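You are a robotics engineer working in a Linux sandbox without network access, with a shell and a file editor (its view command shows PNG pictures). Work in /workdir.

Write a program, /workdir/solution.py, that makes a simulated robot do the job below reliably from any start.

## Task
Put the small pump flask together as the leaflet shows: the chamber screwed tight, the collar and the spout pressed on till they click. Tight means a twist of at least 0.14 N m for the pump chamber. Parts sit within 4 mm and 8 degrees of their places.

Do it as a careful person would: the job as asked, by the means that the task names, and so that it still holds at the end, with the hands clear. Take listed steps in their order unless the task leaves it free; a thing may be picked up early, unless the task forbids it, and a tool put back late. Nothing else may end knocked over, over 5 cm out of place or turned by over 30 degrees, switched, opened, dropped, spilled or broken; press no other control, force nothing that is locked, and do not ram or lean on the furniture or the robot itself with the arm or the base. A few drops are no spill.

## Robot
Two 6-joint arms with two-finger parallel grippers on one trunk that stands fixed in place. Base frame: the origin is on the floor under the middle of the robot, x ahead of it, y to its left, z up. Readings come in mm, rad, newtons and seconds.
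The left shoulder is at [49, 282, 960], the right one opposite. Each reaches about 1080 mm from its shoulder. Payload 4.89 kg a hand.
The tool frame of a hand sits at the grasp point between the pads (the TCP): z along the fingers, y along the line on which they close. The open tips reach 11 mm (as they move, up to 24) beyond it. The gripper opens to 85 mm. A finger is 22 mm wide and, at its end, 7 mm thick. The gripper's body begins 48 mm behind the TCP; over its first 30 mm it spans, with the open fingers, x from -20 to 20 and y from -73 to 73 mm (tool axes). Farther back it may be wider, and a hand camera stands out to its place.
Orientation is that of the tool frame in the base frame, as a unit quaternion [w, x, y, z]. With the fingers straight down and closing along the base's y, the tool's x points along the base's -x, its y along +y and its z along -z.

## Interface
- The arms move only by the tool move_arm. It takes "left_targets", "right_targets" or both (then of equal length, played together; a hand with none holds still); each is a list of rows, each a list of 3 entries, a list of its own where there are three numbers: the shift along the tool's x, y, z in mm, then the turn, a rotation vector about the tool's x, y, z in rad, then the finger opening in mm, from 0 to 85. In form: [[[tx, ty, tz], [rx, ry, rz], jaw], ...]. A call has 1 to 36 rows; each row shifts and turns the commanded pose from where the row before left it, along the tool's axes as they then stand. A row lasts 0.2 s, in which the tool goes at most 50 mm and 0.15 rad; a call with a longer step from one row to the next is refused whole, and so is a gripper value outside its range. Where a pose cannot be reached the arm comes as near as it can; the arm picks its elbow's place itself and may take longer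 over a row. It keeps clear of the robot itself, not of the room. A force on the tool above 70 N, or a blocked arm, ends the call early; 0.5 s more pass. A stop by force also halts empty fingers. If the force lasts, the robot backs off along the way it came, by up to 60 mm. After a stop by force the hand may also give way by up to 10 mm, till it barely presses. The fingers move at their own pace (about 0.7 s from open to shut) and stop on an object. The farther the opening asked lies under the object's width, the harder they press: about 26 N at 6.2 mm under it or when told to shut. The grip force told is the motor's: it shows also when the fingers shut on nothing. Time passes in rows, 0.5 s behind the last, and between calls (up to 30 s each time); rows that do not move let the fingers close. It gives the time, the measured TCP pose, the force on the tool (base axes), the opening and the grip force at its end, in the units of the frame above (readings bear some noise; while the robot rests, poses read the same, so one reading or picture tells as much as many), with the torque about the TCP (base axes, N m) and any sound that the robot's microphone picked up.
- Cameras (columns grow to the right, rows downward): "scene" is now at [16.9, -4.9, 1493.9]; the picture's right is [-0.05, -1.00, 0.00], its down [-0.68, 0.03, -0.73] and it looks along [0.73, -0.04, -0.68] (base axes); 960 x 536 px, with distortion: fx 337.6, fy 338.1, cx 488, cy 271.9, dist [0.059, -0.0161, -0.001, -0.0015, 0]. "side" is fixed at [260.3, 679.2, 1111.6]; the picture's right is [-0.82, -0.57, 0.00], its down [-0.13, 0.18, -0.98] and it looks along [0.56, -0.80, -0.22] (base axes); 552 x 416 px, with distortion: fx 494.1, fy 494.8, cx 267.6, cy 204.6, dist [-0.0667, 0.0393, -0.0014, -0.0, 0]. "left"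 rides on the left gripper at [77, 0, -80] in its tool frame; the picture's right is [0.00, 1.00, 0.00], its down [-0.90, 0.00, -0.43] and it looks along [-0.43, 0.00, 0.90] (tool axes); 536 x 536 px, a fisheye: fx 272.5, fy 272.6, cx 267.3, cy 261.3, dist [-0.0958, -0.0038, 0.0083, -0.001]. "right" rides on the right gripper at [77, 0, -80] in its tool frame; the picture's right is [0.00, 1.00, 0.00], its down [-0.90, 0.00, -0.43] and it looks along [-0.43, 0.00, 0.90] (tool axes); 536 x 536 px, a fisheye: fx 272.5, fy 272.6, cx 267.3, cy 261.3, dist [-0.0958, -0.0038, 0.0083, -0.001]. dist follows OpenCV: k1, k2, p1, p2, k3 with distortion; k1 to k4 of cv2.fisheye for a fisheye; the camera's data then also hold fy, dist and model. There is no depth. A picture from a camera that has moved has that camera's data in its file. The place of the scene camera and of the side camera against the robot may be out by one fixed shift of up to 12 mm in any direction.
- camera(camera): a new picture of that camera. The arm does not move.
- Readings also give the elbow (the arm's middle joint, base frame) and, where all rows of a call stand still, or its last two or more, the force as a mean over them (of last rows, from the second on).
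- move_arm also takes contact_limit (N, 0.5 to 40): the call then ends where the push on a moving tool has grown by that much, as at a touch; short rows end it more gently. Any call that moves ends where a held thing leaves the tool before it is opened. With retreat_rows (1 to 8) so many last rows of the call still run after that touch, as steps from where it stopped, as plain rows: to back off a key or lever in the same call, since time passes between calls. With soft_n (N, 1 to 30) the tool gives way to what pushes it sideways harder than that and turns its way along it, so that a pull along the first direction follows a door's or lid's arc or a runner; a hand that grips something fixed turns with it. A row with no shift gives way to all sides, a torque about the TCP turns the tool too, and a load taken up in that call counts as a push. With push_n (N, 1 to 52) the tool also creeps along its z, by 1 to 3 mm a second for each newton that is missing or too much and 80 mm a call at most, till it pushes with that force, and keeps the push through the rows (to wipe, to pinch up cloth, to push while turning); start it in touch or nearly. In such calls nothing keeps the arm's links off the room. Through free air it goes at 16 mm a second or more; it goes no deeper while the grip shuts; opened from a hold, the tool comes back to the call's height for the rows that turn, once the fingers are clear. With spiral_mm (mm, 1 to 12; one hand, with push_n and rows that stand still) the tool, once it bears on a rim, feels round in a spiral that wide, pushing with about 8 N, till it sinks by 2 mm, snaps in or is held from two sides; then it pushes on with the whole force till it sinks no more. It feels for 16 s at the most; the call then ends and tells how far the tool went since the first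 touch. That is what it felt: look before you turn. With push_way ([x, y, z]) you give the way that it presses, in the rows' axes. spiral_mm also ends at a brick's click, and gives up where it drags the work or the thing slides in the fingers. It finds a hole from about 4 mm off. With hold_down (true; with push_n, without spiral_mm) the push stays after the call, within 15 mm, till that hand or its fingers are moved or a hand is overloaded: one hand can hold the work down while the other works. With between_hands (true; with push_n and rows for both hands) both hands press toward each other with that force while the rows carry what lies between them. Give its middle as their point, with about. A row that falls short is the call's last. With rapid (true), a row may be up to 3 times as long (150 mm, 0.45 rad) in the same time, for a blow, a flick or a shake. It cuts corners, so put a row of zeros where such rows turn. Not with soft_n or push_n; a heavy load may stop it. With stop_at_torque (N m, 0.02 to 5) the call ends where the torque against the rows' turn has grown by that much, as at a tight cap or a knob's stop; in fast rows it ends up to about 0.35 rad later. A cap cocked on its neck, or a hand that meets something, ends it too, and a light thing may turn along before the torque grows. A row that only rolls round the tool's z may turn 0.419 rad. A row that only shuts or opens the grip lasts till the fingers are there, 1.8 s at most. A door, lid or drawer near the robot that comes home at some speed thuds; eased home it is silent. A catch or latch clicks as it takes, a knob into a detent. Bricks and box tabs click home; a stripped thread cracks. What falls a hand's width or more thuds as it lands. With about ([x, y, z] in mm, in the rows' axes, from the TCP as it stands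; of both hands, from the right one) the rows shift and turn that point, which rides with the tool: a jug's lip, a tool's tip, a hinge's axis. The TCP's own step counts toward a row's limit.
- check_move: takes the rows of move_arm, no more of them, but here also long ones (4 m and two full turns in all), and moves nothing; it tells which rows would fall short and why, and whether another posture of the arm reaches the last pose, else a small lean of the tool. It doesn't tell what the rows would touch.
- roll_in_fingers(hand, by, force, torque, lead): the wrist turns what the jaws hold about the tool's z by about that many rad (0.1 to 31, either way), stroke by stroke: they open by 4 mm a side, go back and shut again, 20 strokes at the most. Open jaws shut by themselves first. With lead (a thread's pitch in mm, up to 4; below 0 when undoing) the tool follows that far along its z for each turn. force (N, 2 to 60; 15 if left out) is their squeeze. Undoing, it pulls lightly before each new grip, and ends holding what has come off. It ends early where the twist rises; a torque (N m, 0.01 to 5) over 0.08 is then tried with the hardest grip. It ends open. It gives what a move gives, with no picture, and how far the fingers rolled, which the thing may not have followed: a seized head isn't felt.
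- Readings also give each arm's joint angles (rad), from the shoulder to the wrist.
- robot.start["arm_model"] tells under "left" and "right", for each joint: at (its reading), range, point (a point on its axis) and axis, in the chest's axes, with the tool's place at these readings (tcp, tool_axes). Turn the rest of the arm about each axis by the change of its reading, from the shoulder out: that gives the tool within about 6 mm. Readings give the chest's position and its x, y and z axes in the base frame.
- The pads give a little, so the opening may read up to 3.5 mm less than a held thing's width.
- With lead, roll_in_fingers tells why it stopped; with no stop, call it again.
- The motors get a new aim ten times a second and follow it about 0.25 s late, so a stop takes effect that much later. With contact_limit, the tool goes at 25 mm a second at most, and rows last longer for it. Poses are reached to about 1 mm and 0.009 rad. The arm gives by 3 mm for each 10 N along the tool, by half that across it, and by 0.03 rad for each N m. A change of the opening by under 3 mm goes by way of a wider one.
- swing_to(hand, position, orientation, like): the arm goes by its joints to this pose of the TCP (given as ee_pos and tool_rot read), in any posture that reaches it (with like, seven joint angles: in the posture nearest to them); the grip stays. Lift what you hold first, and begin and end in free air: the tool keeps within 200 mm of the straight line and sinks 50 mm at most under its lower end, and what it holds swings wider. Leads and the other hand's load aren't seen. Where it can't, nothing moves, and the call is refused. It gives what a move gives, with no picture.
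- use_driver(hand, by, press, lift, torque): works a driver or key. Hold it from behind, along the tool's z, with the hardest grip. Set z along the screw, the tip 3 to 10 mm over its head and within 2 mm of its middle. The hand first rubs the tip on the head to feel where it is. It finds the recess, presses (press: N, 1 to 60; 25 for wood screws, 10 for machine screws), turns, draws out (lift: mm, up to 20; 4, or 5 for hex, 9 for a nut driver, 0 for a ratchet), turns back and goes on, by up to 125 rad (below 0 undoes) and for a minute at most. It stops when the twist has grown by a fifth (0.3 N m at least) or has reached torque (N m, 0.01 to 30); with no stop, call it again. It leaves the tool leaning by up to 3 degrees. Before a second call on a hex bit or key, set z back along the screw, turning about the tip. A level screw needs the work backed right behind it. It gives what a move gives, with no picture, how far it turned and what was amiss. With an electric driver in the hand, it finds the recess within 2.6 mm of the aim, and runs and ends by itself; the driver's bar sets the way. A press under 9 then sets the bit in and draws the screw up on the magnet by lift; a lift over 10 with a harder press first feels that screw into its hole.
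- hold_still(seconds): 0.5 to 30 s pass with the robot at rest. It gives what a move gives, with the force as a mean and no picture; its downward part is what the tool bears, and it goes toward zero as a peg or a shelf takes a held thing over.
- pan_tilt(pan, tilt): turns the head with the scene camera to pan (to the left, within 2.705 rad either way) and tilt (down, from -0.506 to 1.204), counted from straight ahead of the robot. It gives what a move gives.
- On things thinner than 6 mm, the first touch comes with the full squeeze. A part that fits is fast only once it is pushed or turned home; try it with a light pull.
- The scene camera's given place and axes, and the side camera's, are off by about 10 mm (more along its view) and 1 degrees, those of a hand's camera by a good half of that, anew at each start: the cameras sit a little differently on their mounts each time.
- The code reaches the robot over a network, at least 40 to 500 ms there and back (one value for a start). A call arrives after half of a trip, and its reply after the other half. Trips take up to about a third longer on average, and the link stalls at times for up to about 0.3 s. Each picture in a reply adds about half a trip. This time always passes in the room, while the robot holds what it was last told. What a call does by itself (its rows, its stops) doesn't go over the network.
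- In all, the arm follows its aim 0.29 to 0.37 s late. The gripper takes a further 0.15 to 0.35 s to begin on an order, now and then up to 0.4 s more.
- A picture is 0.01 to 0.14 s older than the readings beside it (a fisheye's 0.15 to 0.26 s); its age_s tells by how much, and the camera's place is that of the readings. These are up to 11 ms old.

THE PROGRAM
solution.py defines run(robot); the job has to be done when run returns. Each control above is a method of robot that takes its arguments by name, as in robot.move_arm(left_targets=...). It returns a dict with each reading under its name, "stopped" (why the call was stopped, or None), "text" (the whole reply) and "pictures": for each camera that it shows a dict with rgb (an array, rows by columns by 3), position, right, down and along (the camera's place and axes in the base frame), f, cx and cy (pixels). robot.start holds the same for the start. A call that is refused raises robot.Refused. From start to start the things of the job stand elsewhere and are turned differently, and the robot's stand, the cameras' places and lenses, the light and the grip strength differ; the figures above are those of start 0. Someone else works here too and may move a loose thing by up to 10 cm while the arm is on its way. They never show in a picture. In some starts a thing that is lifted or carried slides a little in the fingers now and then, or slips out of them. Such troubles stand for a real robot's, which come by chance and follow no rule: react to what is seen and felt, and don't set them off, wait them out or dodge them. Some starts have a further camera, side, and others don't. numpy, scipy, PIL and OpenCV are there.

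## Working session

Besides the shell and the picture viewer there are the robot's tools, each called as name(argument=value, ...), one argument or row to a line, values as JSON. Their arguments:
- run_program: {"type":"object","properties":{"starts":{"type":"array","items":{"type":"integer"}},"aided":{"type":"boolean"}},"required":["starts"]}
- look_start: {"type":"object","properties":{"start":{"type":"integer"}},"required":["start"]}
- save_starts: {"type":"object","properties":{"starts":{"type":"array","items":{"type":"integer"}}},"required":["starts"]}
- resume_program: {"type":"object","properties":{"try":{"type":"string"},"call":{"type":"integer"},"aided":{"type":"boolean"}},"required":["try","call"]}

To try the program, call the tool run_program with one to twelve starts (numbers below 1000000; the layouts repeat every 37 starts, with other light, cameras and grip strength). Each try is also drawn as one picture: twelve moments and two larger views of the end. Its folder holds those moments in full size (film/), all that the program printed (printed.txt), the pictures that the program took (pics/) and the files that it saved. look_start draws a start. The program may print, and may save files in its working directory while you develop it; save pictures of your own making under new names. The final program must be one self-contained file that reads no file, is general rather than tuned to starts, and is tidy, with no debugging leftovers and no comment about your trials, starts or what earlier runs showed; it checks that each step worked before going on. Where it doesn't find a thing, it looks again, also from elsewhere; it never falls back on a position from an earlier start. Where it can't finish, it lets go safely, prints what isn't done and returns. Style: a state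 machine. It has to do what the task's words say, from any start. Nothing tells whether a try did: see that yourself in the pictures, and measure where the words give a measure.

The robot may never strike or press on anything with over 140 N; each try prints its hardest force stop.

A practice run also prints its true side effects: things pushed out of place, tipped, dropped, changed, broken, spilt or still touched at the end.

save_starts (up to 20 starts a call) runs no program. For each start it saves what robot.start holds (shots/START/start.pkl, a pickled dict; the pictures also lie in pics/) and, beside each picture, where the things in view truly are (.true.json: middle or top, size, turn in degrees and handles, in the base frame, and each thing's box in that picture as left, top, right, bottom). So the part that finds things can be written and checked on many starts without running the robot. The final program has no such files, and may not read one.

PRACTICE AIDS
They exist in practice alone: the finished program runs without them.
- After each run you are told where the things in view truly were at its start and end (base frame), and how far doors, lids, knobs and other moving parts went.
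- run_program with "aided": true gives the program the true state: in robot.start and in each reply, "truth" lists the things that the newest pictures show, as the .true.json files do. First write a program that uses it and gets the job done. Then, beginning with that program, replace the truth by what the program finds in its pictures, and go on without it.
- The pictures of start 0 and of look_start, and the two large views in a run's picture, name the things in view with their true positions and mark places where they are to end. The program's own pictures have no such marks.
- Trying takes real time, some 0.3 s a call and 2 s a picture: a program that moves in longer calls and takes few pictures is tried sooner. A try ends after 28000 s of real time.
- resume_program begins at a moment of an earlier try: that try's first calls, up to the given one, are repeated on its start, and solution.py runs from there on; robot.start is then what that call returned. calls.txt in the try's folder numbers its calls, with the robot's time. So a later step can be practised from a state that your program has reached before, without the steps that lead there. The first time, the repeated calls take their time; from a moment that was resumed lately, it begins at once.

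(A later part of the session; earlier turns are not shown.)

run_program(
  starts=[7,9],
  aided=true,
)

```text
start 7: the program ran to its end; ended at 851 s after 333 calls; force stops 0; side effects: none; picture: runs/016_start7/film.png
truly, at the start (base frame, mm): small pump flask middle [899.0, -6.0, 817.0], turned -101.0 degrees; neck gasket middle [718.0, 8.0, 747.0], turned -108.0 degrees; short siphon middle [895.0, 232.0, 827.0], turned -102.0 degrees; air valve middle [712.0, 250.0, 756.0], turned -102.0 degrees; pump spring middle [729.0, -109.0, 757.0], turned -97.0 degrees; pump bellows middle [847.0, -149.0, 760.0], turned -73.0 degrees; red plunger middle [769.0, -209.0, 752.0], turned -71.0 degrees; pump chamber middle [899.0, 130.0, 764.0], turned -84.0 degrees; top collar middle [938.0, -197.0, 751.0], turned -85.0 degrees; flask spout middle [782.0, -12.0, 751.0], turned -168.0 degrees; wooden valve holder middle [712.0, 250.0, 748.0], turned -102.0 degrees
truly, at the end (base frame, mm): small pump flask middle [898.0, -5.0, 817.0], turned -105.0 degrees; neck gasket middle [903.0, 13.0, 891.0], turned -99.0 degrees; short siphon middle [902.0, 13.0, 843.0], turned -119.0 degrees; air valve middle [902.0, 13.0, 916.0], turned -112.0 degrees; pump spring middle [903.0, 12.0, 924.0], turned -93.0 degrees; pump bellows middle [903.0, 12.0, 926.0], turned -78.0 degrees; red plunger middle [903.0, 12.0, 954.0], turned -62.0 degrees; pump chamber middle [903.0, 13.0, 907.0], turned 102.0 degrees; top collar middle [903.0, 13.0, 943.0], turned -73.0 degrees; flask spout middle [841.0, 30.0, 890.0], turned -107.0 degrees; wooden valve holder middle [712.0, 250.0, 748.0], turned -102.0 degrees; new seal middle [780.0, 440.0, 744.0],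 turned 180.0 degrees; black thumb nut middle [745.0, 530.0, 747.0], turned 180.0 degrees; wooden siphon holder middle [895.0, 232.0, 770.0], turned -102.0 degrees
The flask is together.

start 9: the program ran to its end; ended at 1011 s after 318 calls; force stops 0; side effects: none; picture: runs/016_start9/film.png
truly, at the start (base frame, mm): small pump flask middle [882.0, -6.0, 817.0], turned -94.0 degrees; neck gasket middle [725.0, 75.0, 747.0], turned -109.0 degrees; short siphon middle [832.0, 247.0, 827.0], turned -74.0 degrees; air valve middle [682.0, 199.0, 756.0], turned -88.0 degrees; pump spring middle [729.0, -106.0, 757.0], turned -107.0 degrees; pump bellows middle [788.0, -128.0, 760.0], turned -99.0 degrees; red plunger middle [749.0, -212.0, 752.0], turned -81.0 degrees; pump chamber middle [818.0, 130.0, 764.0], turned -95.0 degrees; top collar middle [918.0, -193.0, 751.0], turned -122.0 degrees; flask spout middle [717.0, -28.0, 751.0], turned -153.0 degrees; wooden valve holder middle [682.0, 199.0, 748.0], turned -88.0 degrees; wooden siphon holder middle [832.0, 247.0, 770.0], turned -74.0 degrees; new seal middle [780.0, 440.0, 744.0], turned 180.0 degrees
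truly, at the end (base frame, mm): small pump flask middle [922.0, 23.0, 817.0], turned 78.0 degrees; neck gasket middle [918.0, 4.0, 891.0], turned 66.0 degrees; short siphon middle [918.0, 4.0, 843.0], turned 76.0 degrees; air valve middle [682.0, 199.0, 756.0], turned -88.0 degrees; pump spring middle [729.0, -106.0, 757.0], turned -107.0 degrees; pump bellows middle [788.0, -128.0, 760.0], turned -99.0 degrees; red plunger middle [749.0, -212.0, 752.0], turned -81.0 degrees; pump chamber middle [918.0, 4.0, 907.0], turned -122.0 degrees; top collar middle [918.0, -193.0, 751.0], turned -122.0 degrees; flask spout middle [717.0, -28.0, 751.0], turned -153.0 degrees; wooden valve holder middle [682.0, 199.0, 748.0], turned -88.0 degrees; new seal middle [780.0, 440.0, 744.0], turned 180.0 degrees; wooden siphon holder middle [832.0, 247.0, 770.0], turned -74.0 degrees; black thumb nut middle [745.0, 530.0, 747.0], turned 180.0 degrees
Not fitted: chamber, valve, spring, bellows, plunger, collar, spout
```

```bash
cd /workdir; for s in 7 9; do echo "#### $s"; awk '/^== screw/{p=1} /^== approach valve|^== survey/{p=0} p' runs/016_start$s/log.txt | grep -v "MOVED gasket\|MOVED siphon" | cut -c1-150 | head -95; done
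```

```text
#### 7
== screw chamber @94
  #95 [252] l 1r  [900.1, 14.1, 937.2] y-26 p20 F [ 0.3 -0.5 -2. ] Tz -0.01 w 57.3  
  #96 [254] l 3r  [900.0, 13.9, 938.3] y-26 p20 F [ 0.1  0.1 -0.6] Tz -0.03 w 85.2  
  #97 [257] l 8r  [898.8, 10.4, 938.5] y34 p20 F [-0.4 -0.9  0.4] Tz 0.0 w 85.2  
  #98 [260] l 3r  [898.9, 10.6, 938.7] y34 p20 F [ 0.5 -1.6  0.2] Tz -0.01 w 58.0  
  #99 [267] l 24r stop_at [903.9, 18.4, 937.4] y-86 p20 F [ 4.1  0.6 10.5] Tz 0.06 w 58.0  
  #100 [269] l 3r  [903.4, 17.5, 937.7] y-86 p19 F [2.6 2.1 4. ] Tz 0.01 w 58.0  
  #101 [271] l 3r  [903.7, 17.2, 937.6] y-86 p20 F [ 0.3  0.1 -0.1] Tz -0.02 w 84.8  
  #102 [275] l 15r  [899.1, 7.9, 936.9] y34 p20 F [-0.3  0.4 -0.2] Tz 0.03 w 84.8  
  #103 [278] l 3r  [899.4, 8.4, 936.6] y34 p19 F [-1.2  0.7  0.1] Tz 0.01 w 57.3  
  #104 [284] l 24r stop_at [902.7, 17.2, 936.7] y-86 p20 F [2.9 3.6 7.1] Tz 0.07 w 57.3  
  #105 [285] l 2r  [903.2, 16.0, 936.9] y-86 p19 F [2.7 3.1 3.5] Tz 0.04 w 57.3  
  #106 [288] l 3r  [903.4, 15.6, 936.9] y-86 p20 F [0.1 0.4 0.1] Tz -0.03 w 85.2  
  #107 [292] l 15r  [898.5, 8.4, 934.4] y33 p19 F [0.6 0.5 0. ] Tz -0.03 w 85.2  
  #108 [294] l 3r  [898.4, 8.0, 934.5] y34 p19 F [ 0.6 -0.6 -0.1] Tz -0.01 w 57.6  
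  #109 [300] l 24r stop_at [903.2, 17.2, 934.7] y-86 p19 F [1.6 4.9 5.7] Tz 0.05 w 57.6  
  #110 [301] l 2r  [903.3, 17.3, 934.7] y-86 p19 F [2.  3.3 3. ] Tz 0.08 w 57.6  
  #111 [303] l 3r  [903.4, 17.5, 934.5] y-86 p20 F [ 0.1  0.4 -0.1] Tz 0.0 w 85.2  
  #112 [308] l 16r  [899.2, 8.8, 933.7] y33 p19 F [-0.1 -0.5  0.2] Tz 0.03 w 85.2  
  #113 [310] l 3r  [899.2, 9.3, 933.6] y33 p19 F [-0.2  0.  -0.3] Tz 0.02 w 58.1  
  #114 [317] l 24r stop_at [903.4, 16.8, 934.1] y-86 p19 F [2.7 2.9 4.6] Tz 0.06 w 58.1  
  #115 [318] l 2r  [903.5, 17.4, 933.7] y-86 p19 F [1.8 2.4 2.8] Tz 0.02 w 58.1  
  #116 [321] l 3r  [903.7, 17.1, 933.5] y-86 p20 F [ 0.3  0.6 -0.1] Tz 0.03 w 84.7  
  #117 [324] l 15r  [897.6, 7.2, 932.1] y34 p20 F [-0.4 -0.1  0.6] Tz -0.02 w 84.7  
  #118 [327] l 3r  [897.3, 6.9, 932.4] y34 p20 F [-0.6  1.2  0.2] Tz 0.08 w 57.0  
  #119 [332] l 24r stop_at [903.2, 16.6, 932.9] y-86 p20 F [1.3 2.8 4.9] Tz 0.04 w 57.0  
  #120 [334] l 2r  [903.6, 15.7, 933.2] y-86 p19 F [0.7 2.9 3.7] Tz 0.04 w 57.0  
  #121 [336] l 3r  [903.7, 16.0, 933.2] y-86 p20 F [-0.1  0.5 -0.2] Tz 0.03 w 85.1  
  #122 [340] l 16r  [900.0, 10.0, 930.9] y34 p20 F [ 0.4 -0.7  0.8] Tz -0.01 w 85.1  
  #123 [343] l 3r  [900.2, 9.4, 931.3] y34 p20 F [ 0.8 -0.9  0.5] Tz 0.01 w 57.6  
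  #124 [349] l 24r stop_at [902.7, 16.1, 930.0] y-86 p20 F [ 1.9 -2.9  2.9] Tz 0.08 w 57.6  
  #125 [350] l 1r  [902.7, 15.9, 930.0] y-86 p20 F [1.7 0.2 2.8] Tz 0.03 w 57.6  
  #126 [352] l 3r  [901.7, 15.2, 929.2] y-86 p20 F [0.6 0.  0.6] Tz 0.0 w 85.1  
  #127 [356] l 16r  [900.7, 11.0, 932.9] y34 p20 F [-0.2 -0.1  0.6] Tz -0.03 w 85.1  
  #128 [358] l 3r  [900.7, 10.8, 933.0] y34 p20 F [ 0.5 -1.5  0.1] Tz -0.01 w 58.0  
  #129 [364] l 24r stop_at [902.5, 13.8, 931.8] y-86 p19 F [-0.2 -3.4  9.6] Tz -0.01 w 58.0  
  #130 [365] l 3r  [902.4, 13.9, 931.8] y-86 p19 F [ 0.7 -3.8  1.9] Tz -0.01 w 58.0  
  #131 [367] l 3r  [901.7, 14.9, 930.5] y-86 p19 F [-0.1 -0.4  0.5] Tz -0.02 w 84.7  
  #132 [371] l 15r  [899.7, 9.2, 930.4] y34 p20 F [ 0.7 -1.5 -0.2] Tz 0.02 w 84.7  
  #133 [374] l 3r  [899.5, 9.5, 930.4] y34 p20 F [-0.6  0.6  0.1] Tz 0.01 w 57.2  
  #134 [377] l 24r stop_at [899.7, 13.7, 930.0] y-15 p20 F [ 0.3 -1.1  1.1] Tz -0.18 w 57.2 the torque grew by the amount asked; the 
  #135 [378] l 2r  [899.6, 13.7, 930.0] y-15 p20 F [-0.4  1.5  4.5] Tz -0.21 w 57.2  
  #136 [379] l 3r  [899.8, 13.8, 930.0] y-17 p20 F [-3.2  0.3  6.8] Tz 0.18 w 57.2  
  #137 [381] l 3r  [899.7, 14.0, 930.0] y-18 p20 F [-0.6  0.1  7.9] Tz 0.21 w 57.2  
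  #138 [382] l 3r  [899.8, 14.1, 929.9] y-21 p20 F [-1.1  2.2  9.4] Tz 0.2 w 57.2  
  #139 [384] l 3r  [899.8, 14.2, 929.9] y-22 p20 F [-0.5  0.6  9.2] Tz 0.27 w 57.2  
== release chamber @139
  #140 [385] l 3r  [899.8, 14.2, 929.9] y-22 p20 F [-1.1  0.6  2.8] Tz 0.19 w 56.6  
  #141 [387] l 3r  [899.1, 13.9, 927.8] y-23 p20 F [-0.1  0.2  0.5] Tz -0.03 w 67.2  
  #142 [390] l 9r  [900.2, 12.2, 978.2] y-23 p20 F [ 0.  -0.1  0.4] Tz 0.01 w 67.2  
== check chamber @142
  #143 pic 026_chamber_check
     seek chamber 0.45 [903.7  12.4 883. ] y168
   -> flask err [ 0.2 -0.2  0. ] y3 TRUE [  0.2   0.1 143. ] 0 flask yaw -105.0 cpu 0
#### 9
== screw chamber @95
  #96 [276] l 2r  [878.5, 15.3, 938.6] y-26 p20 F [ 0.2 -0.3 -0.3] Tz -0.03 w 57.4  
  #97 [280] l 3r  [878.6, 15.3, 939.4] y-26 p20 F [-0.1 -0.1  0. ] Tz -0.02 w 85.3  
  #98 [282] l 8r  [878.7, 10.5, 938.9] y34 p20 F [ 0.4 -1.  -0.4] Tz 0.01 w 85.3  
  #99 [285] l 3r  [878.8, 10.4, 938.8] y34 p20 F [0.  0.1 0. ] Tz 0.02 w 57.8  
  #100 [291] l 24r stop_at [883.7, 19.0, 938.0] y-86 p20 F [-3.5 -0.4  5.6] Tz 0.0 w 57.8  
  #101 [293] l 2r  [884.1, 19.0, 938.1] y-86 p20 F [-1.7  0.9  1.8] Tz -0.01 w 57.8  
  #102 [295] l 3r  [884.9, 19.1, 937.2] y-86 p20 F [-0.8 -0.2  0.2] Tz -0.02 w 85.3  
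  #103 [300] l 16r  [879.0, 9.6, 937.3] y34 p20 F [-0.2  0.8  0.6] Tz 0.01 w 85.3  
  #104 [303] l 3r  [878.7, 10.0, 937.3] y34 p20 F [-0.4  0.6  0.1] Tz 0.01 w 57.2  
  #105 [309] l 24r stop_at [884.4, 20.0, 936.6] y-86 p20 F [2.2 2.8 6.4] Tz 0.02 w 57.2  
  #106 [310] l 2r  [884.6, 19.7, 936.7] y-87 p20 F [0.2 2.8 2.2] Tz 0.05 w 57.2  
  #107 [313] l 3r  [883.7, 19.2, 935.3] y-87 p20 F [0.1 0.7 0.4] Tz 0.01 w 85.2  
  #108 [317] l 16r  [879.5, 9.2, 936.6] y34 p20 F [-0.2  0.1  0.2] Tz 0.0 w 85.2  
  #109 [320] l 3r  [879.1, 9.1, 937.0] y34 p20 F [-0.5  1.3  0.4] Tz 0.02 w 57.6  
  #110 [326] l 24r stop_at [885.2, 20.9, 935.6] y-86 p20 F [1.9 1.8 6. ] Tz 0.05 w 57.6  
  #111 [328] l 2r  [884.9, 20.4, 935.9] y-86 p20 F [0.8 1.9 2.2] Tz 0.02 w 57.6  
  #112 [330] l 3r  [884.2, 19.5, 935.2] y-86 p20 F [0.1 0.5 0.7] Tz -0.02 w 85.1  
  #113 [335] l 16r  [879.7, 10.3, 934.7] y34 p20 F [ 0.2 -0.1  0.4] Tz -0.02 w 85.1  
  #114 [338] l 3r  [879.7, 10.1, 934.7] y34 p20 F [ 0.4 -1.3  0.1] Tz 0.01 w 57.7  
  #115 [344] l 24r stop_at [885.2, 21.1, 933.7] y-86 p20 F [2.8 2.  3. ] Tz 0.08 w 57.7  
  #116 [345] l 1r  [884.9, 20.5, 933.9] y-86 p20 F [2.3 1.8 2.5] Tz 0.08 w 57.7  
  #117 [348] l 3r  [883.9, 19.6, 933.0] y-86 p20 F [0.5 0.5 0.2] Tz 0.04 w 85.2  
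  #118 [352] l 16r  [879.5, 10.2, 934.0] y34 p20 F [ 0.5 -0.2 -1.2] Tz 0.02 w 85.2  
  #119 [354] l 3r  [879.5, 9.9, 934.0] y34 p20 F [ 0.3 -0.5  0.1] Tz -0.02 w 57.1  
  #120 [361] l 24r stop_at [884.9, 20.6, 933.6] y-86 p20 F [2.6 1.7 5.4] Tz 0.03 w 57.1  
  #121 [363] l 2r  [885.0, 20.3, 933.7] y-86 p20 F [3.5 2.4 1. ] Tz 0.05 w 57.1  
  #122 [365] l 3r  [883.5, 19.1, 932.7] y-86 p20 F [0.5 0.1 0.3] Tz 0.0 w 85.0  
  #123 [369] l 16r  [880.2, 9.8, 933.3] y34 p20 F [-0.3 -0.5  0.3] Tz -0.02 w 85.0  
  #124 [372] l 3r  [880.0, 9.9, 933.1] y34 p20 F [ 0.4 -1.5  0.5] Tz 0.0 w 57.6  
  #125 [378] l 24r stop_at [885.5, 21.0, 932.3] y-86 p20 F [2.4 2.4 4.5] Tz 0.03 w 57.6  
  #126 [380] l 2r  [885.0, 21.0, 932.4] y-86 p20 F [1.4 2.2 0.9] Tz 0.06 w 57.6  
  #127 [382] l 3r  [884.0, 19.1, 930.9] y-86 p20 F [0.  0.5 0.3] Tz 0.03 w 85.2  
  #128 [387] l 16r  [879.0, 10.9, 932.0] y34 p20 F [ 0.2 -0.5 -0.6] Tz 0.01 w 85.2  
  #129 [389] l 3r  [879.2, 9.8, 932.4] y34 p20 F [ 0.9 -1.   0.4] Tz -0.04 w 58.0  
  #130 [395] l 24r stop_at [884.7, 20.9, 931.5] y-86 p20 F [2.1 3.4 6.3] Tz 0.05 w 58.0  
  #131 [397] l 2r  [884.3, 20.6, 931.7] y-86 p20 F [1.5 1.4 0.7] Tz 0.03 w 58.0  
  #132 [399] l 3r  [883.4, 19.5, 930.9] y-86 p20 F [0.6 0.5 0.1] Tz 0.01 w 84.7  
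  #133 [404] l 16r  [879.5, 10.4, 931.3] y34 p20 F [0.1 0.  1.3] Tz -0.01 w 84.7  
  #134 [406] l 3r  [879.5, 10.0, 931.8] y34 p20 F [ 0.1 -0.2  0.2] Tz 0.03 w 56.8  
  #135 [410] l 24r stop_at [880.3, 16.5, 931.4] y-31 p21 F [-0.8  1.7  0.2] Tz -0.15 w 56.8 the torque grew by the amount asked; the 
  #136 [412] l 2r  [880.4, 16.2, 931.5] y-31 p20 F [-3.9  2.5  7. ] Tz -0.08 w 56.8  
  #137 [413] l 3r  [881.0, 17.2, 931.1] y-33 p21 F [-2.7  1.6  6.2] Tz 0.13 w 56.8  
  #138 [415] l 3r  [881.1, 17.4, 931.0] y-34 p21 F [-1.8  1.5  7.8] Tz 0.2 w 56.8  
  #139 [417] l 3r  [881.1, 17.6, 931.0] y-36 p21 F [0.7 1.5 9.1] Tz 0.23 w 57.2  
== release chamber @139
  #140 [418] l 3r  [881.9, 17.7, 931.1] y-37 p21 F [-0.8  3.1  3.6] Tz 0.06 w 57.2  
  #141 [421] l 3r  [882.0, 16.5, 929.1] y-37 p21 F [-0.5  0.5  0.9] Tz 0.0 w 67.2  
  #142 [424] l 9r  [881.0, 16.5, 979.6] y-37 p21 F [ 0.  -0.2  0.1] Tz -0.03 w 67.2  
== check chamber @142
  #143 pic 026_chamber_check
     seek chamber 0.49 [888.2  13.5 883. ] y173
   -> flask err [-3.9  0.5  0. ] y6 TRUE [  0.8  -0.  143. ] 0 flask yaw -103.0 cpu 0
== reseat chamber @143
NOTE chamber: it sits amiss
  #144 [430] l 19r contact [881.4, 16.8, 929.6] y-37 p21 F [-0.1  0.4  0.1] Tz 0.01 w 67.2  
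  #145 [432] l 3r  [881.9, 16.9, 929.9] y-37 p21 F [0.3 1.6 0.2] Tz 0.01 w 56.8  
  #146 pic 027_chamber_reseat
== insert chamber @146
  #147 [435] l 8r contact [881.2, 16.5, 929.8] y-35 p21 F [-2.2 -0.2  0.3] Tz 0.0 w 56.8 the force on the tool changed by as much 
== screw chamber @147
  #148 [437] l 3r  [881.7, 16.4, 930.0] y-34 p21 F [-0.8 -0.2 -0.2] Tz -0.01 w 85.2  
  #149 [440] l 8r  [880.0, 13.4, 929.9] y26 p21 F [0.1 0.3 0.7] Tz 0.03 w 85.2  
  #150 [443] l 3r  [880.2, 12.2, 931.5] y25 p21 F [ 0.9 -2.1  1.6] Tz -0.03 w 58.2  
NOTE [443] MOVED flask [882.0, -5.0, 818.0] -101.0 -> [878.0, 2.0, 817.0] -115.0 0
  #151 [445] l 24r stop_at [880.5, 17.8, 930.5] y10 p21 F [ 1.2 -0.4  1.2] Tz -0.24 w 58.2 the torque grew by the amount asked; the 
  #152 [446] l 2r  [880.4, 17.8, 930.4] y10 p21 F [0.7 0.7 5.9] Tz -0.17 w 58.2  
  #153 [448] l 3r  [880.4, 17.9, 930.4] y9 p21 F [-3.1  0.5  8.9] Tz 0.21 w 58.2  
== release chamber @153
  #154 [450] l 3r  [880.7, 18.1, 930.5] y8 p21 F [-2.   1.3  3. ] Tz 0.08 w 58.2  
  #155 [452] l 3r  [880.7, 18.2, 929.5] y8 p21 F [-0.3  0.2  0.6] Tz -0.04 w 67.0  
  #156 [455] l 9r  [881.6, 17.0, 980.3] y8 p21 F [-0.3 -0.4  0.4] Tz -0.04 w 67.0  
== check chamber @156
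  #157 pic 028_chamber_check
     seek chamber 0.40 [886.6  19.5 883. ] y173
   -> flask err [-2.6 -5.2  0. ] y19 TRUE [ -0.1  -0.6 143. ] 0 flask yaw -116.0 cpu 0
== reseat chamber @157
NOTE chamber: it sits amiss
  #158 [461] l 19r contact [880.5, 19.5, 928.0] y8 p21 F [0.3 0.3 0.1] Tz 0.03 w 67.0  
  #159 [463] l 3r  [880.8, 19.2, 928.5] y8 p21 F [-0.6 -1.5  0.6] Tz -0.02 w 58.2  
  #160 pic 029_chamber_reseat
== insert chamber @160
  #161 [466] l 10r contact [882.5, 20.3, 928.2] y3 p21 F [ 1.8 -0.1  1.2] Tz -0.22 w 58.2 the force on the tool changed by as much 
== screw chamber @161
  #162 [468] l 3r  [882.5, 20.3, 928.2] y3 p21 F [-0.   0.2 -0. ] Tz 0.03 w 85.3  
  #163 [471] l 8r  [876.4, 18.1, 927.5] y57 p21 F [0.1 0.3 0.4] Tz -0.02 w 84.6  {'left hand out of reach, approached as far as the arm can': 'row 8 (
  #164 [474] l 3r  [877.4, 16.9, 930.5] y57 p22 F [ 2.1 -1.5  3.2] Tz 0.01 w 57.2  
NOTE [474] MOVED flask [876.0, 7.0, 819.0] -121.0 -> [880.0, 24.0, 817.0] 135.0 0
  #165 [480] l 24r stop_at [888.6, 18.3, 924.5] y-56 p21 F [0.  0.  5.3] Tz 0.4 w 57.2  
  #166 [482] l 2r  [888.4, 18.0, 924.5] y-57 p21 F [ 2.  -0.8  2.4] Tz 0.13 w 57.2  
  #167 [484] l 3r  [888.2, 18.8, 922.5] y-57 p21 F [ 0.5 -0.4  0.9] Tz 0.01 w 85.5  
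  #168 [488] l 16r  [877.4, 17.4, 928.0] y57 p21 F [ 2.  -1.3 -0.1] Tz -0.06 w 85.5  {'left hand out of reach, approached as far as the arm can': 'row
  #169 [491] l 3r  [878.3, 17.3, 929.8] y57 p21 F [ 2.8 -2.   3.1] Tz -0.1 w 59.0  
  #170 [493] l 24r stop_at [879.3, 16.2, 928.3] y58 p22 F [ 0.9 -0.7 -0.1] Tz -0.04 w 58.3 the torque grew by the amount asked; the 
  #171 [494] l 2r  [879.0, 16.2, 928.2] y58 p22 F [ 1.1 -1.6  3.2] Tz -0.04 w 58.3  
```

```bash
cd /workdir && awk '/^== approach valve/{p=1} p' runs/016_start7/log.txt | grep -v "MOVED gasket\|MOVED siphon" | grep -v "pic \|seek flask" | cut -c1-170 | grep -v " 3r  \| [4-9]r  " | head -150
```

```text
== approach valve @143
  #145 [393] l 1r  [901.3, 13.4, 991.9] y-23 p20 F [-0.2 -0.4  0.2] Tz -0.02 w 28.2  
  #146 [397] l 13r  [705.0, 254.2, 990.5] y-15 p20 F [ 0.   0.5 -0.1] Tz 0.0 w 28.2  
     seek valve 0.68 [712.1 250.9 747. ] y0
  #150 [408] l 33r contact [703.8, 251.0, 837.3] y-15 p20 F [0.5 0.2 0.1] Tz -0.03 w 28.2  
     seek valve 0.58 [712.8 251.1 747. ] y0
   -> flask err [-0.5 -1.6  0. ] y-168 valve err [ 0.8  1.1 -0. ] cpu 3
== grasp valve @151
  #152 [411] l 8r contact [708.4, 252.7, 812.3] y-14 p20 F [-0.2  0.  -0.1] Tz -0.02 w 28.2  
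  #153 [415] l 13r contact [704.6, 253.0, 780.7] y-14 p20 F [ 0.  -0.  -0.1] Tz 0.0 w 28.2  
   -> flask err [-0.5 -1.6  0. ] y-168 valve err [ 1.1  0.1 -0.2] tilt 2 cpu 0
== carry valve @157
  #159 [427] l 13r  [894.5, 16.3, 1003.5] y-26 p20 F [ 0.2 -0.4  0.6] Tz 0.02 w 13.8  
   -> flask err [ 0.2 -0.2  0. ] y-1 valve err [ 0.8 -0.7  0.4] tilt 2 cpu 1
== aim valve @160
  #162 [433] l 11r contact [896.5, 15.3, 954.7] y-26 p19 F [ 0.1 -0.3 -0.3] Tz -0.02 w 13.8  
  #163 [434] l 3r contact [896.9, 16.4, 956.7] y-25 p19 F [ 0.2 -0.  -0.2] Tz -0.01 w 13.8  
  #165 [437] l 6r contact [895.8, 16.7, 953.8] y-26 p19 F [-0.   0.  -0.1] Tz -0.01 w 13.8  
   -> flask err [ 0.4 -0.3  0. ] y-1 valve err [ 0.6 -0.1  0.7] tilt 2 cpu 0
== insert valve @165
  #166 [440] l 19r contact [895.9, 16.6, 949.0] y-26 p19 F [-0.4  0.   1.4] Tz 0.0 w 13.8 the force on the tool changed by as much 
  #167 [442] l 3r push_n,spiral_,push_wa [895.1, 16.6, 941.2] y-26 p19 F [0.9 0.  3.8] Tz 0.03 w 13.8 it sank and bears again, or is held from {'the left tool went since 
== release valve @167
  #168 [444] l 1r  [896.0, 16.5, 943.1] y-26 p19 F [ 0.   0.6 -0.1] Tz -0.01 w 13.8  
== check valve @170
     seek valve 0.82 [902.3  13.2 907. ] y164
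   -> flask err [-0.2 -0.1  0. ] y-1 TRUE [ -1.8   0.1 167. ] 0 flask yaw -105.0 cpu 0
== approach spring @171
  #172 [454] l 17r  [600.0, 330.8, 1062.6] y0 p10 F [-0.4  0.5  0.2] Tz 0.02 w 23.0  
  #174 [457] r 11r  [723.9, -111.1, 992.6] y25 p20 F [0.4 0.7 0.1] Tz 0.01 w 37.8  
     seek spring 0.38 [ 730. -108.  740.] y-0
  #178 [469] r 33r contact [719.5, -113.0, 838.7] y25 p20 F [ 0.4  0.2 -0.2] Tz -0.03 w 37.8  
   -> flask err [0.7 0.5 0. ] y3 spring err [1. 1. 0.] cpu 3
NOTE spring: the arm fell short
== recover spring @178
  #180 [475] r 15r contact [721.1, -112.0, 883.7] y25 p20 F [-0.3  0.1 -1.1] Tz 0.0 w 46.8  
== survey spring @180
  #184 [483] r 11r  [811.3, -170.6, 995.4] y-60 p5 F [ 0.2 -0.1 -0.1] Tz -0.01 w 84.9  
  #186 [487] r 14r  [799.4, -145.0, 990.6] y20 p20 F [ 0.4 -0.1 -0. ] Tz 0.04 w 84.9  
  #188 [490] r 13r  [811.2, -104.8, 992.4] y90 p5 F [-0.2 -0.1  0.2] Tz 0.0 w 84.9  
  #190 [495] r 14r  [601.2, -331.3, 1060.4] y0 p10 F [-0.7 -0.7 -0. ] Tz 0.05 w 84.9  
  #193 [501] l 11r  [809.2, 169.5, 993.6] y60 p5 F [ 0.2 -0.3  0. ] Tz 0.01 w 85.2  
  #195 [505] l 14r  [800.4, 146.1, 991.6] y-20 p20 F [ 0.3 -0.2  0.1] Tz 0.01 w 85.2  
  #197 [509] l 13r  [810.1, 103.5, 991.3] y-90 p5 F [-0.2  0.2 -0.1] Tz -0.01 w 85.2  
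     seek plunger 0.73 [ 768.6 -209.8  740. ] y0
     seek bellows 0.45 [ 846.6 -149.   740. ] y0
     seek collar 0.47 [ 938.1 -197.4  740. ] y0
     seek spout 0.36 [786.4 -31.7 740. ] y102
     seek spring 0.27 [ 728.4 -109.1  740. ] y0
   -> flask err [ 0.2 -0.4  0. ] y0 plunger err [-0.4 -0.8 -0. ] bellows err [-0.4  0.   0. ] collar err [ 0.1 -0.4 -0. ] spout err [ 0.1  0.3 -0. ] y-0 spring err [-0.6 
   mounts [ 0.7 -3.5 -4.4  0.3  0.1  0.2] [-0.8  2.   6.4 -0.1  0.3 -0.2]
== approach spring @198
  #199 [543] l 14r  [600.9, 330.7, 1056.5] y-0 p10 F [-0.3  0.5 -0.1] Tz 0.0 w 85.2  
  #201 [546] r 11r  [720.8, -110.2, 991.5] y25 p20 F [0.5 0.2 0.2] Tz -0.01 w 38.8  
     seek spring 0.38 [ 729.2 -108.1  740. ] y0
  #205 [557] r 33r contact [723.3, -111.9, 841.2] y25 p20 F [ 0.1  0.1 -0.1] Tz 0.0 w 38.8  
     seek spring 0.42 [ 727.8 -109.2  740. ] y0
   -> flask err [0.6 0.6 0. ] y2 spring err [-1.2 -0.2 -0. ] cpu 3
== grasp spring @206
  #207 [560] r 8r contact [720.2, -112.7, 815.3] y25 p20 F [-0.1 -0.1 -0.2] Tz -0.01 w 38.8  
  #208 [564] r 12r contact [722.1, -111.9, 784.6] y25 p20 F [ 0.1 -0.3  0. ] Tz -0.02 w 38.8  
   -> flask err [0.6 0.6 0. ] y2 spring err [-0.9  0.4  0.2] cpu 0
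== carry spring @212
  #214 [576] r 10r  [897.0, 9.8, 1012.2] y27 p20 F [0.2 0.4 0.2] Tz -0.01 w 24.0  
   -> flask err [-0.2  0.1  0. ] y-0 spring err [-0.9  0.7 -0.7] cpu 1
== aim spring @215
  #217 [582] r 10r contact [898.0, 8.7, 975.7] y27 p19 F [-0.2 -0.1 -0.2] Tz 0.02 w 24.0  
  #218 [583] r 3r contact [897.9, 8.7, 976.9] y27 p19 F [-0.2  0.2 -0. ] Tz -0.01 w 24.0  
  #220 [586] r 5r contact [897.6, 9.9, 973.8] y27 p20 F [ 0.  -0.1  0.1] Tz 0.02 w 24.0  
   -> flask err [-0.1  0.1  0. ] y-0 spring err [-0.2  0.8 -0.2] cpu 0
== insert spring @220
  #221 [591] r 27r contact [898.1, 8.8, 951.1] y27 p20 F [ 0.6 -0.1  1.3] Tz 0.03 w 24.0 the force on the tool changed by as much 
== release spring @221
== check spring @223
     seek spring 0.39 [905.1  12.9 906. ] y165
   -> flask err [-0.3  0.   0. ] y-0 TRUE [  0.2  -0.9 166. ] 0 flask yaw -105.0 cpu 0
== approach bellows @224
     seek bellows 0.58 [ 846.8 -148.8  740. ] y0
  #230 [612] r 34r contact [841.8, -152.7, 843.4] y19 p20 F [ 0.  -0.3 -0.1] Tz 0.0 w 63.2  
     seek bellows 0.49 [ 847.  -148.4  740. ] y-0
   -> flask err [-0.2  0.5  0. ] y1 bellows err [0.  0.6 0. ] cpu 3
== grasp bellows @231
  #232 [615] r 8r contact [842.7, -149.0, 818.4] y19 p20 F [ 0.   0.2 -0.2] Tz 0.0 w 63.2  
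  #233 [618] r 13r contact [840.5, -152.2, 787.7] y19 p20 F [-0.3 -0.  -0.1] Tz 0.01 w 63.2  
   -> flask err [-0.2  0.5  0. ] y1 bellows err [1.3 0.7 0.4] tilt 1 cpu 0
== carry bellows @237
   -> flask err [-0.3  0.   0. ] y0 bellows err [1.7 1.8 0.5] tilt 1 cpu 1
== aim bellows @240
  #242 [635] r 8r contact [896.7, 10.1, 997.2] y27 p19 F [-0.1  0.2 -0.3] Tz -0.02 w 48.5  
  #243 [637] r 4r contact [896.1, 9.0, 994.8] y27 p19 F [0.  0.1 0. ] Tz -0.01 w 48.5  
  #245 [640] r 5r contact [896.2, 10.0, 991.6] y27 p19 F [ 0.1  0.1 -0. ] Tz 0.0 w 48.5  
   -> flask err [ 0.  -0.1  0. ] y0 bellows err [2.1 0.7 0.6] cpu 0
== insert bellows @245
  #246 [647] r 36r contact [895.6, 8.9, 955.9] y27 p19 F [2.9 0.4 0.6] Tz -0.01 w 48.5 the force on the tool changed by as much 
== release bellows @246
== check bellows @248
     seek bellows 0.61 [904.4  13.4 906. ] y165
   -> flask err [-0.3  0.2  0. ] y0 TRUE [  0.2   0.1 166. ] 0 flask yaw -105.0 cpu 0
== approach plunger @249
  #251 [656] r 11r  [763.2, -211.3, 1008.4] y17 p20 F [-0.3 -0.3 -0.4] Tz 0.01 w 54.6  
     seek plunger 0.72 [ 768.8 -209.6  740. ] y0
  #255 [668] r 36r contact [761.9, -212.2, 827.2] y16 p20 F [0.8 0.3 0.8] Tz -0.05 w 54.6  
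  #256 [670] r 2r contact [761.7, -212.2, 827.2] y16 p20 F [-0.2 -0.2 -0.2] Tz -0.02 w 54.6  
     seek plunger 0.76 [ 768.9 -209.2  740. ] y-0
   -> flask err [-0.   0.4  0. ] y1 plunger err [-0.1 -0.2 -0. ] cpu 3
== grasp plunger @257
  #258 [672] r 7r contact [763.0, -210.4, 803.3] y16 p20 F [ 0.1  0.  -0. ] Tz 0.01 w 54.6  
  #259 [676] r 13r contact [762.7, -211.0, 771.9] y17 p20 F [-0.2 -0.1  0.3] Tz 0.01 w 54.6  
   -> flask err [-0.   0.4  0. ] y1 plunger err [0.9 1.  0.1] tilt 1 cpu 0
== carry plunger @263
  #265 [688] r 11r  [894.7, 11.5, 1013.3] y27 p20 F [0.1 0.7 0.4] Tz 0.03 w 39.6  
   -> flask err [-0.   0.2  0. ] y1 plunger err [0.6 1.  0.3] tilt 1 cpu 1
== aim plunger @266
  #268 [693] r 8r contact [900.0, 7.9, 984.0] y27 p20 F [-0.1 -0.1 -0.1] Tz -0.03 w 39.6  
  #269 [695] r 4r contact [897.9, 10.0, 984.1] y27 p20 F [ 0.2 -0.2 -0.3] Tz 0.0 w 39.6  
  #271 [698] r 6r contact [898.1, 10.0, 980.8] y27 p20 F [ 0.5  0.1 -0. ] Tz -0.01 w 39.6  
   -> flask err [-0.5  0.3  0. ] y1 plunger err [-0.1  0.1  0.7] tilt 1 cpu 0
== insert plunger @271
  #272 [700] r 13r contact [899.2, 10.4, 974.7] y27 p20 F [ 0.1 -0.7  1.3] Tz -0.04 w 39.6 the force on the tool changed by as much 
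== release plunger @272
== check plunger @274
     seek plunger 0.72 [904.7  14.  942. ] y166
   -> flask err [-0.4  0.5  0. ] y1 TRUE [  0.2   0.1 202. ] 0 flask yaw -105.0 cpu 0
== approach collar @275
  #277 [710] r 10r  [931.6, -198.2, 1022.0] y14 p20 F [ 0.3 -0.3  0. ] Tz 0.02 w 72.1  
     seek collar 0.55 [ 937.3 -197.5  740. ] y0
  #281 [722] r 36r contact [935.0, -199.3, 846.1] y14 p20 F [ 0.  -0.6  0.5] Tz 0.0 w 72.1  
  #282 [724] r 7r contact [936.1, -198.4, 821.0] y14 p20 F [-0.   0.2 -0.1] Tz 0.0 w 72.1  
     seek collar 0.49 [ 938.  -196.9  740. ] y0
   -> flask err [-0.7  0.9  0. ] y1 collar err [ 0.   0.1 -0. ] cpu 3
== grasp collar @283
  #284 [727] r 7r contact [932.1, -198.3, 797.3] y14 p20 F [ 0.  -0.1 -0.1] Tz 0.02 w 72.1  
  #285 [731] r 13r contact [934.3, -198.9, 765.6] y14 p20 F [-0.   0.2  0.1] Tz -0.02 w 72.1  
   -> flask err [-0.7  0.9  0. ] y1 collar err [1.1 0.2 0.3] cpu 0
== carry collar @289
  #290 [740] r 10r  [932.6, -199.8, 1026.2] y14 p20 F [-0.1  0.1  0.3] Tz -0.03 w 56.8  
  #291 [743] r 10r  [898.0, 9.9, 1024.9] y27 p20 F [-0.2  0.3 -0.3] Tz 0.04 w 56.8  
   -> flask err [-0.2  0.2  0. ] y-1 collar err [ 2.   1.3 -1. ] tilt 1 cpu 2
== aim collar @292
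  #294 [749] r 8r contact [898.9, 11.1, 997.6] y27 p21 F [ 0.  -0.2 -0.2] Tz 0.03 w 56.8  
  #295 [750] r 3r contact [898.9, 11.2, 997.6] y27 p21 F [ 0.2 -0.  -0.1] Tz -0.02 w 56.8  
  #297 [753] r 7r contact [900.6, 10.7, 993.1] y28 p17 F [ 0.1  0.1 -0.2] Tz -0.01 w 56.8  
   -> flask err [-0.2  0.2  0. ] y-1 collar err [ 2.1  1.1 -0.4] tilt 1 cpu 0
== insert collar @297
  #298 [758] r 36r contact [900.6, 10.2, 973.1] y28 p18 F [-0.2  0.   0.9] Tz -0.06 w 56.8 the force on the tool changed by as much 
  #299 [769] r 3r push_n,spiral_,push_wa [901.4, 11.8, 955.7] y27 p18 F [-0.5  0.3  7.3] Tz 0.0 w 56.8 it sank and bears again, or is held from {'the right tool went sinc
== release collar @299
  #300 [771] r 2r  [902.6, 11.6, 955.8] y27 p18 F [-1.1  0.7 -4.7] Tz 0.02 w 56.8  
== check collar @302
     seek collar 0.31 [903.6  13.5 932. ] y164
```

```bash
cd /workdir && awk '/^== check collar/{p=1} p' runs/016_start7/log.txt | cut -c1-200; grep -n "NOTE\|^== " runs/016_start9/log.txt | grep -v "MOVED gasket\|MOVED siphon" | head -30
```

```text
== check collar @302
  #303 pic 065_collar_check
     seek collar 0.31 [903.6  13.5 932. ] y164
   -> flask err [-0.1  0.5  0. ] y-1 TRUE [ -0.8   0.1 192. ] 0 flask yaw -105.0 cpu 0
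== approach spout @303
  #304 [778] r 1r  [903.5, 11.8, 1024.4] y27 p18 F [0.3 0.3 0.4] Tz 0.0 w 67.4  
  #305 [782] r 18r  [598.6, -329.4, 1058.0] y-0 p10 F [-0.4 -0.2 -0.1] Tz -0.01 w 67.4  
  #307 [787] l 16r  [782.7, -20.3, 1023.5] y-78 p20 F [ 0.3 -0.7  0.2] Tz -0.02 w 34.6  
  #308 pic 066_spout_approach
     seek spout 0.47 [786.8 -31.3 740. ] y102
     seek flask 0.41 [904.7  13.  740. ] y164
  #310 [791] l 3r  [785.5, -20.6, 1024.1] y-78 p20 F [ 0.3 -0.2 -0.2] Tz 0.02 w 34.6  
  #311 [799] l 36r contact [785.2, -21.2, 846.5] y-78 p20 F [-0.3  1.3 -0.3] Tz -0.02 w 34.6  
  #312 [801] l 6r contact [785.3, -20.0, 828.5] y-78 p20 F [ 0.   0.3 -0.3] Tz 0.0 w 34.6  
  #313 pic 067_spout_approach
     seek spout 0.50 [786.6 -31.4 740. ] y102
   -> flask err [0.9 0.1 0. ] y-1 spout err [ 0.3  0.6 -0. ] y-0 cpu 4
== grasp spout @313
  #314 [806] l 8r contact [785.1, -20.9, 801.5] y-78 p20 F [0.  0.2 0.2] Tz 0.0 w 34.6  
  #315 [809] l 12r contact [783.8, -21.9, 772.1] y-78 p20 F [ 0.  -0.   0.2] Tz 0.03 w 34.6  
  #316 [811] l 3r  [783.8, -21.9, 772.1] y-78 p20 F [ 0.1 -0.1  0.1] Tz -0.02 w 20.9  
  #317 pic 068_spout_grasp
  #318 [813] l 5r  [784.6, -21.7, 788.0] y-78 p20 F [-0.3  0.6  0.2] Tz 0.0 w 20.9  
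  #319 [815] l 5r  [783.6, -21.7, 832.0] y-78 p20 F [ 1.4 -1.  -0.1] Tz 0.02 w 20.9  
   -> flask err [0.9 0.1 0. ] y-1 spout err [ 0.2 -1.1 -0.1] y1 cpu 0
== carry spout @319
  #320 [818] l 10r  [785.2, -21.4, 1030.8] y-78 p20 F [-0.2 -0.4 -0.3] Tz 0.0 w 20.9  
  #321 [821] l 10r  [840.6, -5.2, 1031.9] y-16 p20 F [0.1 0.1 0. ] Tz 0.0 w 20.9  
  #322 pic 069_spout_carry
     seek flask 0.48 [904.2  13.2 740. ] y165
   -> flask err [0.4 0.3 0. ] y-0 spout err [ 0.4 -0.2 -0.2] y1 tilt 1 cpu 1
== aim spout @322
  #323 [824] l 4r  [837.6, 31.0, 1031.2] y-15 p20 F [-0.1  0.3 -0.1] Tz 0.03 w 20.9  
  #324 [830] l 23r contact [837.8, 32.2, 931.5] y-14 p20 F [ 0.  -0.1 -0.3] Tz 0.02 w 20.9  
  #325 [832] l 10r contact [851.8, 26.2, 930.5] y-14 p19 F [ 0.1 -0.1 -0.2] Tz 0.01 w 20.9  
  #326 pic 070_spout_aim
     seek flask 0.44 [904.1  13.2 740. ] y165
  #327 [835] l 6r contact [851.3, 29.2, 925.8] y-15 p19 F [ 0.3 -0.   0.1] Tz -0.01 w 20.9  
   -> flask err [0.3 0.3 0. ] y-0 spout err [ 1.1  0.2 -0.2] y0 cpu 0
== insert spout @327
  #328 [839] l 20r contact [851.8, 26.6, 912.2] y-15 p19 F [ 0.3  1.8 -1.2] Tz 0.04 w 20.9 the force on the tool changed by as much {'heard': 'snap'}
== release spout @328
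  #329 [841] l 3r  [851.5, 25.9, 912.8] y-15 p19 F [-0.1  0.3 -0.2] Tz -0.01 w 29.7  {'heard': 'pop'}
  #330 [844] l 9r  [852.0, 25.8, 961.4] y-15 p19 F [ 0.3  0.  -0.2] Tz -0.03 w 29.7  
== check spout @330
  #331 pic 071_spout_check
     seek spout 0.24 [862.4  23.9 880. ] y166
   -> flask err [ 1. -0.  0.] y-0 TRUE [-42.2  11.1 135. ] 8 flask yaw -105.0 cpu 1
== finish  @331
  #332 [847] l 4r  [851.6, 27.1, 1023.1] y-15 p19 F [-0.1 -0.6  0.8] Tz -0.06 w 29.7  
  #333 [851] l 16r  [599.6, 330.3, 1062.0] y0 p10 F [-0.6  0.3 -0.1] Tz -0.03 w 29.7  
NOTE The flask is together.
1:== survey gasket @0
32:== approach gasket @18
42:== grasp gasket @25
50:== carry gasket @31
56:== aim gasket @34
64:== insert gasket @39
67:== release gasket @41
71:== check gasket @44
75:== approach siphon @45
85:== grasp siphon @52
93:== carry siphon @58
99:== aim siphon @61
107:== insert siphon @66
110:== release siphon @68
114:== check siphon @71
118:== approach chamber @72
128:== grasp chamber @79
136:== carry chamber @85
142:== aim chamber @88
150:== insert chamber @93
153:== screw chamber @95
198:== release chamber @139
202:== check chamber @142
206:== reseat chamber @143
207:NOTE chamber: it sits amiss
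211:== insert chamber @146
213:== screw chamber @147
217:NOTE [443] MOVED flask [882.0, -5.0, 818.0] -101.0 -> [878.0, 2.0, 817.0] -115.0 0
221:== release chamber @153
225:== check chamber @156
```

```bash
cd /workdir && grep -l "pop" runs/*/log.txt runs/*/printed.txt 2>/dev/null; grep -n "snap\b.*\|'heard'" runs/013_start*/log.txt | cut -c1-260 | head -30; grep -n "def place2" -A34 dev/aided13.py
```

```text
runs/016_start7/log.txt
runs/013_start1/log.txt:303:[466.0] right go [876.22  11.45 950.2 ] -> [876.3, 11.2, 958.1] F [-0.5, 0.5, -1.9] T [-0.04, 0.02, -0.06] w 58.0 g 37.8 stopped in row 18 (right hand): the force on the tool changed by as much as {'heard': 'snap'}
runs/013_start1/log.txt:343:[517.4] left spiral -> [828.8, 34.9, 914.6] F [-1.44, -1.34, 6.39] T [0.03, -0.01, -0.01] w 20.9 g 37.7 stopped in row 3 (left hand): it sank and bears again, or is held from two  {'the left tool went since the first touch': [-0.5, 
runs/013_start2/log.txt:344:[462.5] right go [811.99   9.09 950.58] -> [812.3, 8.7, 958.5] F [0.7, 0.9, -1.4] T [-0.01, -0.1, 0.0] w 58.1 g 20.0 stopped in row 18 (right hand): the force on the tool changed by as much as {'heard': 'snap'}
runs/013_start2/log.txt:382:[511.9] left go [768.51  33.26 904.93] -> [769.0, 33.4, 913.0] F [-1.6, -1.2, -1.6] T [0.02, -0.07, -0.01] w 21.3 g 19.6 stopped in row 7 (left hand): the force on the tool changed by as much as w {'heard': 'snap'}
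runs/013_start3/log.txt:369:[571.9] left spiral -> [769.2, 42.4, 911.8] F [0.41, 0.22, 7.16] T [-0.03, -0.02, 0.01] w 20.9 g 24.1 stopped in row 3 (left hand): it sank and bears again, or is held from two  {'the left tool went since the first touch': [-0.2, 0.
runs/013_start4/log.txt:297:[417.3] right go [ 914.96 -201.29 1029.  ] -> [916.2, -200.0, 1029.0] F [0.0, -0.5, -0.3] T [0.02, 0.02, -0.02] w 0.0 g 25.2 stopped in row 6 (right hand): the held thing left the tool; the commanded  {'heard': 'thud'}
runs/013_start4/log.txt:327:[452.9] right go [866.59  13.66 950.  ] -> [866.5, 14.1, 957.9] F [-1.4, -1.0, -0.2] T [0.06, 0.04, -0.02] w 58.1 g 31.7 stopped in row 18 (right hand): the force on the tool changed by as much as {'heard': 'snap'}
runs/013_start4/log.txt:366:[502.9] left spiral -> [816.3, 20.9, 912.2] F [1.63, -0.23, 6.76] T [0.04, 0.02, -0.01] w 20.8 g 31.7 stopped in row 3 (left hand): it sank and bears again, or is held from two  {'the left tool went since the first touch': [1.4, -0.
runs/013_start5/log.txt:318:[495.2] right spiral -> [810.7, 1.3, 960.0] F [-1.41, -0.43, 3.4] T [0.01, -0.01, -0.01] w 57.9 g 37.5 stopped in row 3 (right hand): it sank and bears again, or is held from two {'the right tool went since the first touch': [-1.4, 
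runs/013_start5/log.txt:360:[547.2] left go [761.74  18.89 903.15] -> [762.1, 17.7, 911.4] F [2.4, 0.5, -0.5] T [-0.07, -0.02, 0.09] w 20.6 g 37.3 stopped in row 5 (left hand): the force on the tool changed by as much as w {'heard': 'snap'}
runs/013_start6/log.txt:376:[588.9] left go [815.83  42.18 903.96] -> [817.0, 42.6, 911.9] F [-0.5, -1.2, -0.4] T [-0.05, 0.02, -0.03] w 21.1 g 31.6 stopped in row 6 (left hand): the force on the tool changed by as much as w {'heard': 'snap', 'stops so far': '
runs/013_start7/log.txt:355:[551.5] right go [904.28  16.69 950.99] -> [904.0, 15.9, 958.8] F [1.9, 1.7, -1.2] T [0.05, -0.08, 0.01] w 57.1 g 26.3 stopped in row 19 (right hand): the force on the tool changed by as much as {'heard': 'snap'}
runs/013_start7/log.txt:394:[607.5] left go [875.49  60.96 906.37] -> [875.6, 60.4, 912.4] F [1.6, 1.3, -0.8] T [0.09, -0.05, -0.03] w 20.8 g 27.1 stopped in row 8 (left hand): the force on the tool changed by as much as w {'heard': 'snap'}
runs/013_start8/log.txt:321:[458.4] right go [853.69 -48.28 950.19] -> [854.1, -48.7, 958.0] F [0.0, -1.3, -0.4] T [0.06, 0.0, 0.03] w 58.1 g 23.5 stopped in row 18 (right hand): the force on the tool changed by as much as {'heard': 'snap'}
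runs/013_start8/log.txt:357:[506.3] left go [802.79 -45.38 904.02] -> [804.1, -45.2, 911.9] F [0.9, -0.7, -1.7] T [-0.09, 0.0, -0.01] w 20.7 g 24.1 stopped in row 6 (left hand): the force on the tool changed by as much as w {'heard': 'snap'}
199:def place2(b, n, h, off):
200-    entry, seat = SEATS[n]; w = PARTS[n][1]
201-    def aim():
202-        A = b.axis(); R = ori(azim(h, A), 20)
203-        if n == 'spout':
204-            a = math.radians(b.truth['flask']['yaw']); d = np.array([math.sin(a), -math.cos(a), 0]); A = A + 44 * d; R = ori(math.degrees(math.atan2(-d[1], -d[0])), 20)
205-        return A, R
206-    A, R = aim(); at = lambda z: A + UP * z - R.apply(off)
207-    side = R.apply([40, 0, 0]) * [1, 1, 0] * (n == 'spout')
208-    b.go(h, np.array([*at(0)[:2], b.cp[h][2]]) + side, R); lost(b, n)
209-    b.go(h, at(entry + (45 if n != 'siphon' else 25)) + side, step=15, rest=2); lost(b, n); b.snap(h, n + '_high'); b.tell(n, 'flask'); A, R = aim()
210-    if n == 'spout': b.go(h, at(entry + 12) + side, step=15)
211-    b.go(h, at(entry + 12), R, step=15); lost(b, n); b.go(h, at(entry + 5), step=2, rest=2); lost(b, n)
212-    b.snap(h, n + '_over'); b.tell(n, 'flask')
213-    now = b.rot(h).inv().apply(foot(b, n) - b.pos(h))
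214-    if np.linalg.norm(now - off) > 2.2 or b.truth[n]['tilt'] > 2: note('[%.0f] SLID' % b.r['clock'], n, off, '->', now, 'tilt', b.truth[n]['tilt']); off = now; b.go(h, at(entry + 5), step=2)
215-    b.go(h, at(max(entry - 4, seat - 3)), step=1, contact_limit=4)
216-    if not b.last['stopped'] and entry - seat > 30: b.go(h, at(seat + 22), step=5, contact_limit=4)
217-    if not b.last['stopped']: b.go(h, at(seat - 8), step=1.5, contact_limit=4)
218-    z = lambda: (b.pos(h) + b.rot(h).apply(off))[2]
219-    print('   foot at', z(), 'seat', seat)
220-    b.snap(h, n + '_in'); b.tell(n, 'flask')
221-    if z() > seat + 3:
222-        b.sync(h); r = b.path(h, [(b.cp[h], b.cR[h])] * 3, 'spiral', push_n=7 if n not in ('collar', 'spout') else 14, spiral_mm=3, push_way=b.cR[h].inv().apply(-UP).tolist())
223-        print('   foot at', z(), r['text'][:200]); b.snap(h, n + '_in2'); b.tell(n, 'flask')
224-    if n in ('collar', 'spout'):
225-        for k in range(8):
226-            if 'snap' in str(b.last.get('heard')) or b.r[h + '_ft_force'][2] > 16: break
227-            b.by(h, -UP * 3, step=1.5, rest=2)
228-    if n == 'chamber': return screw2(b, h)
229-    f = b.r[h + '_ft_force'][2]
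230-    if f > 3: b.sync(h); b.by(h, UP * 0.2, rest=1)
231-    b.grip(h, min(85, w + 8)); b.by(h, UP * 45, step=8, rest=1); b.snap(h, n + '_done'); b.tell(n, 'flask')
232-def screw2(b, h):
233-    C = b.axis(); b.sync(h); y0 = b.truth['flask']['yaw']
```

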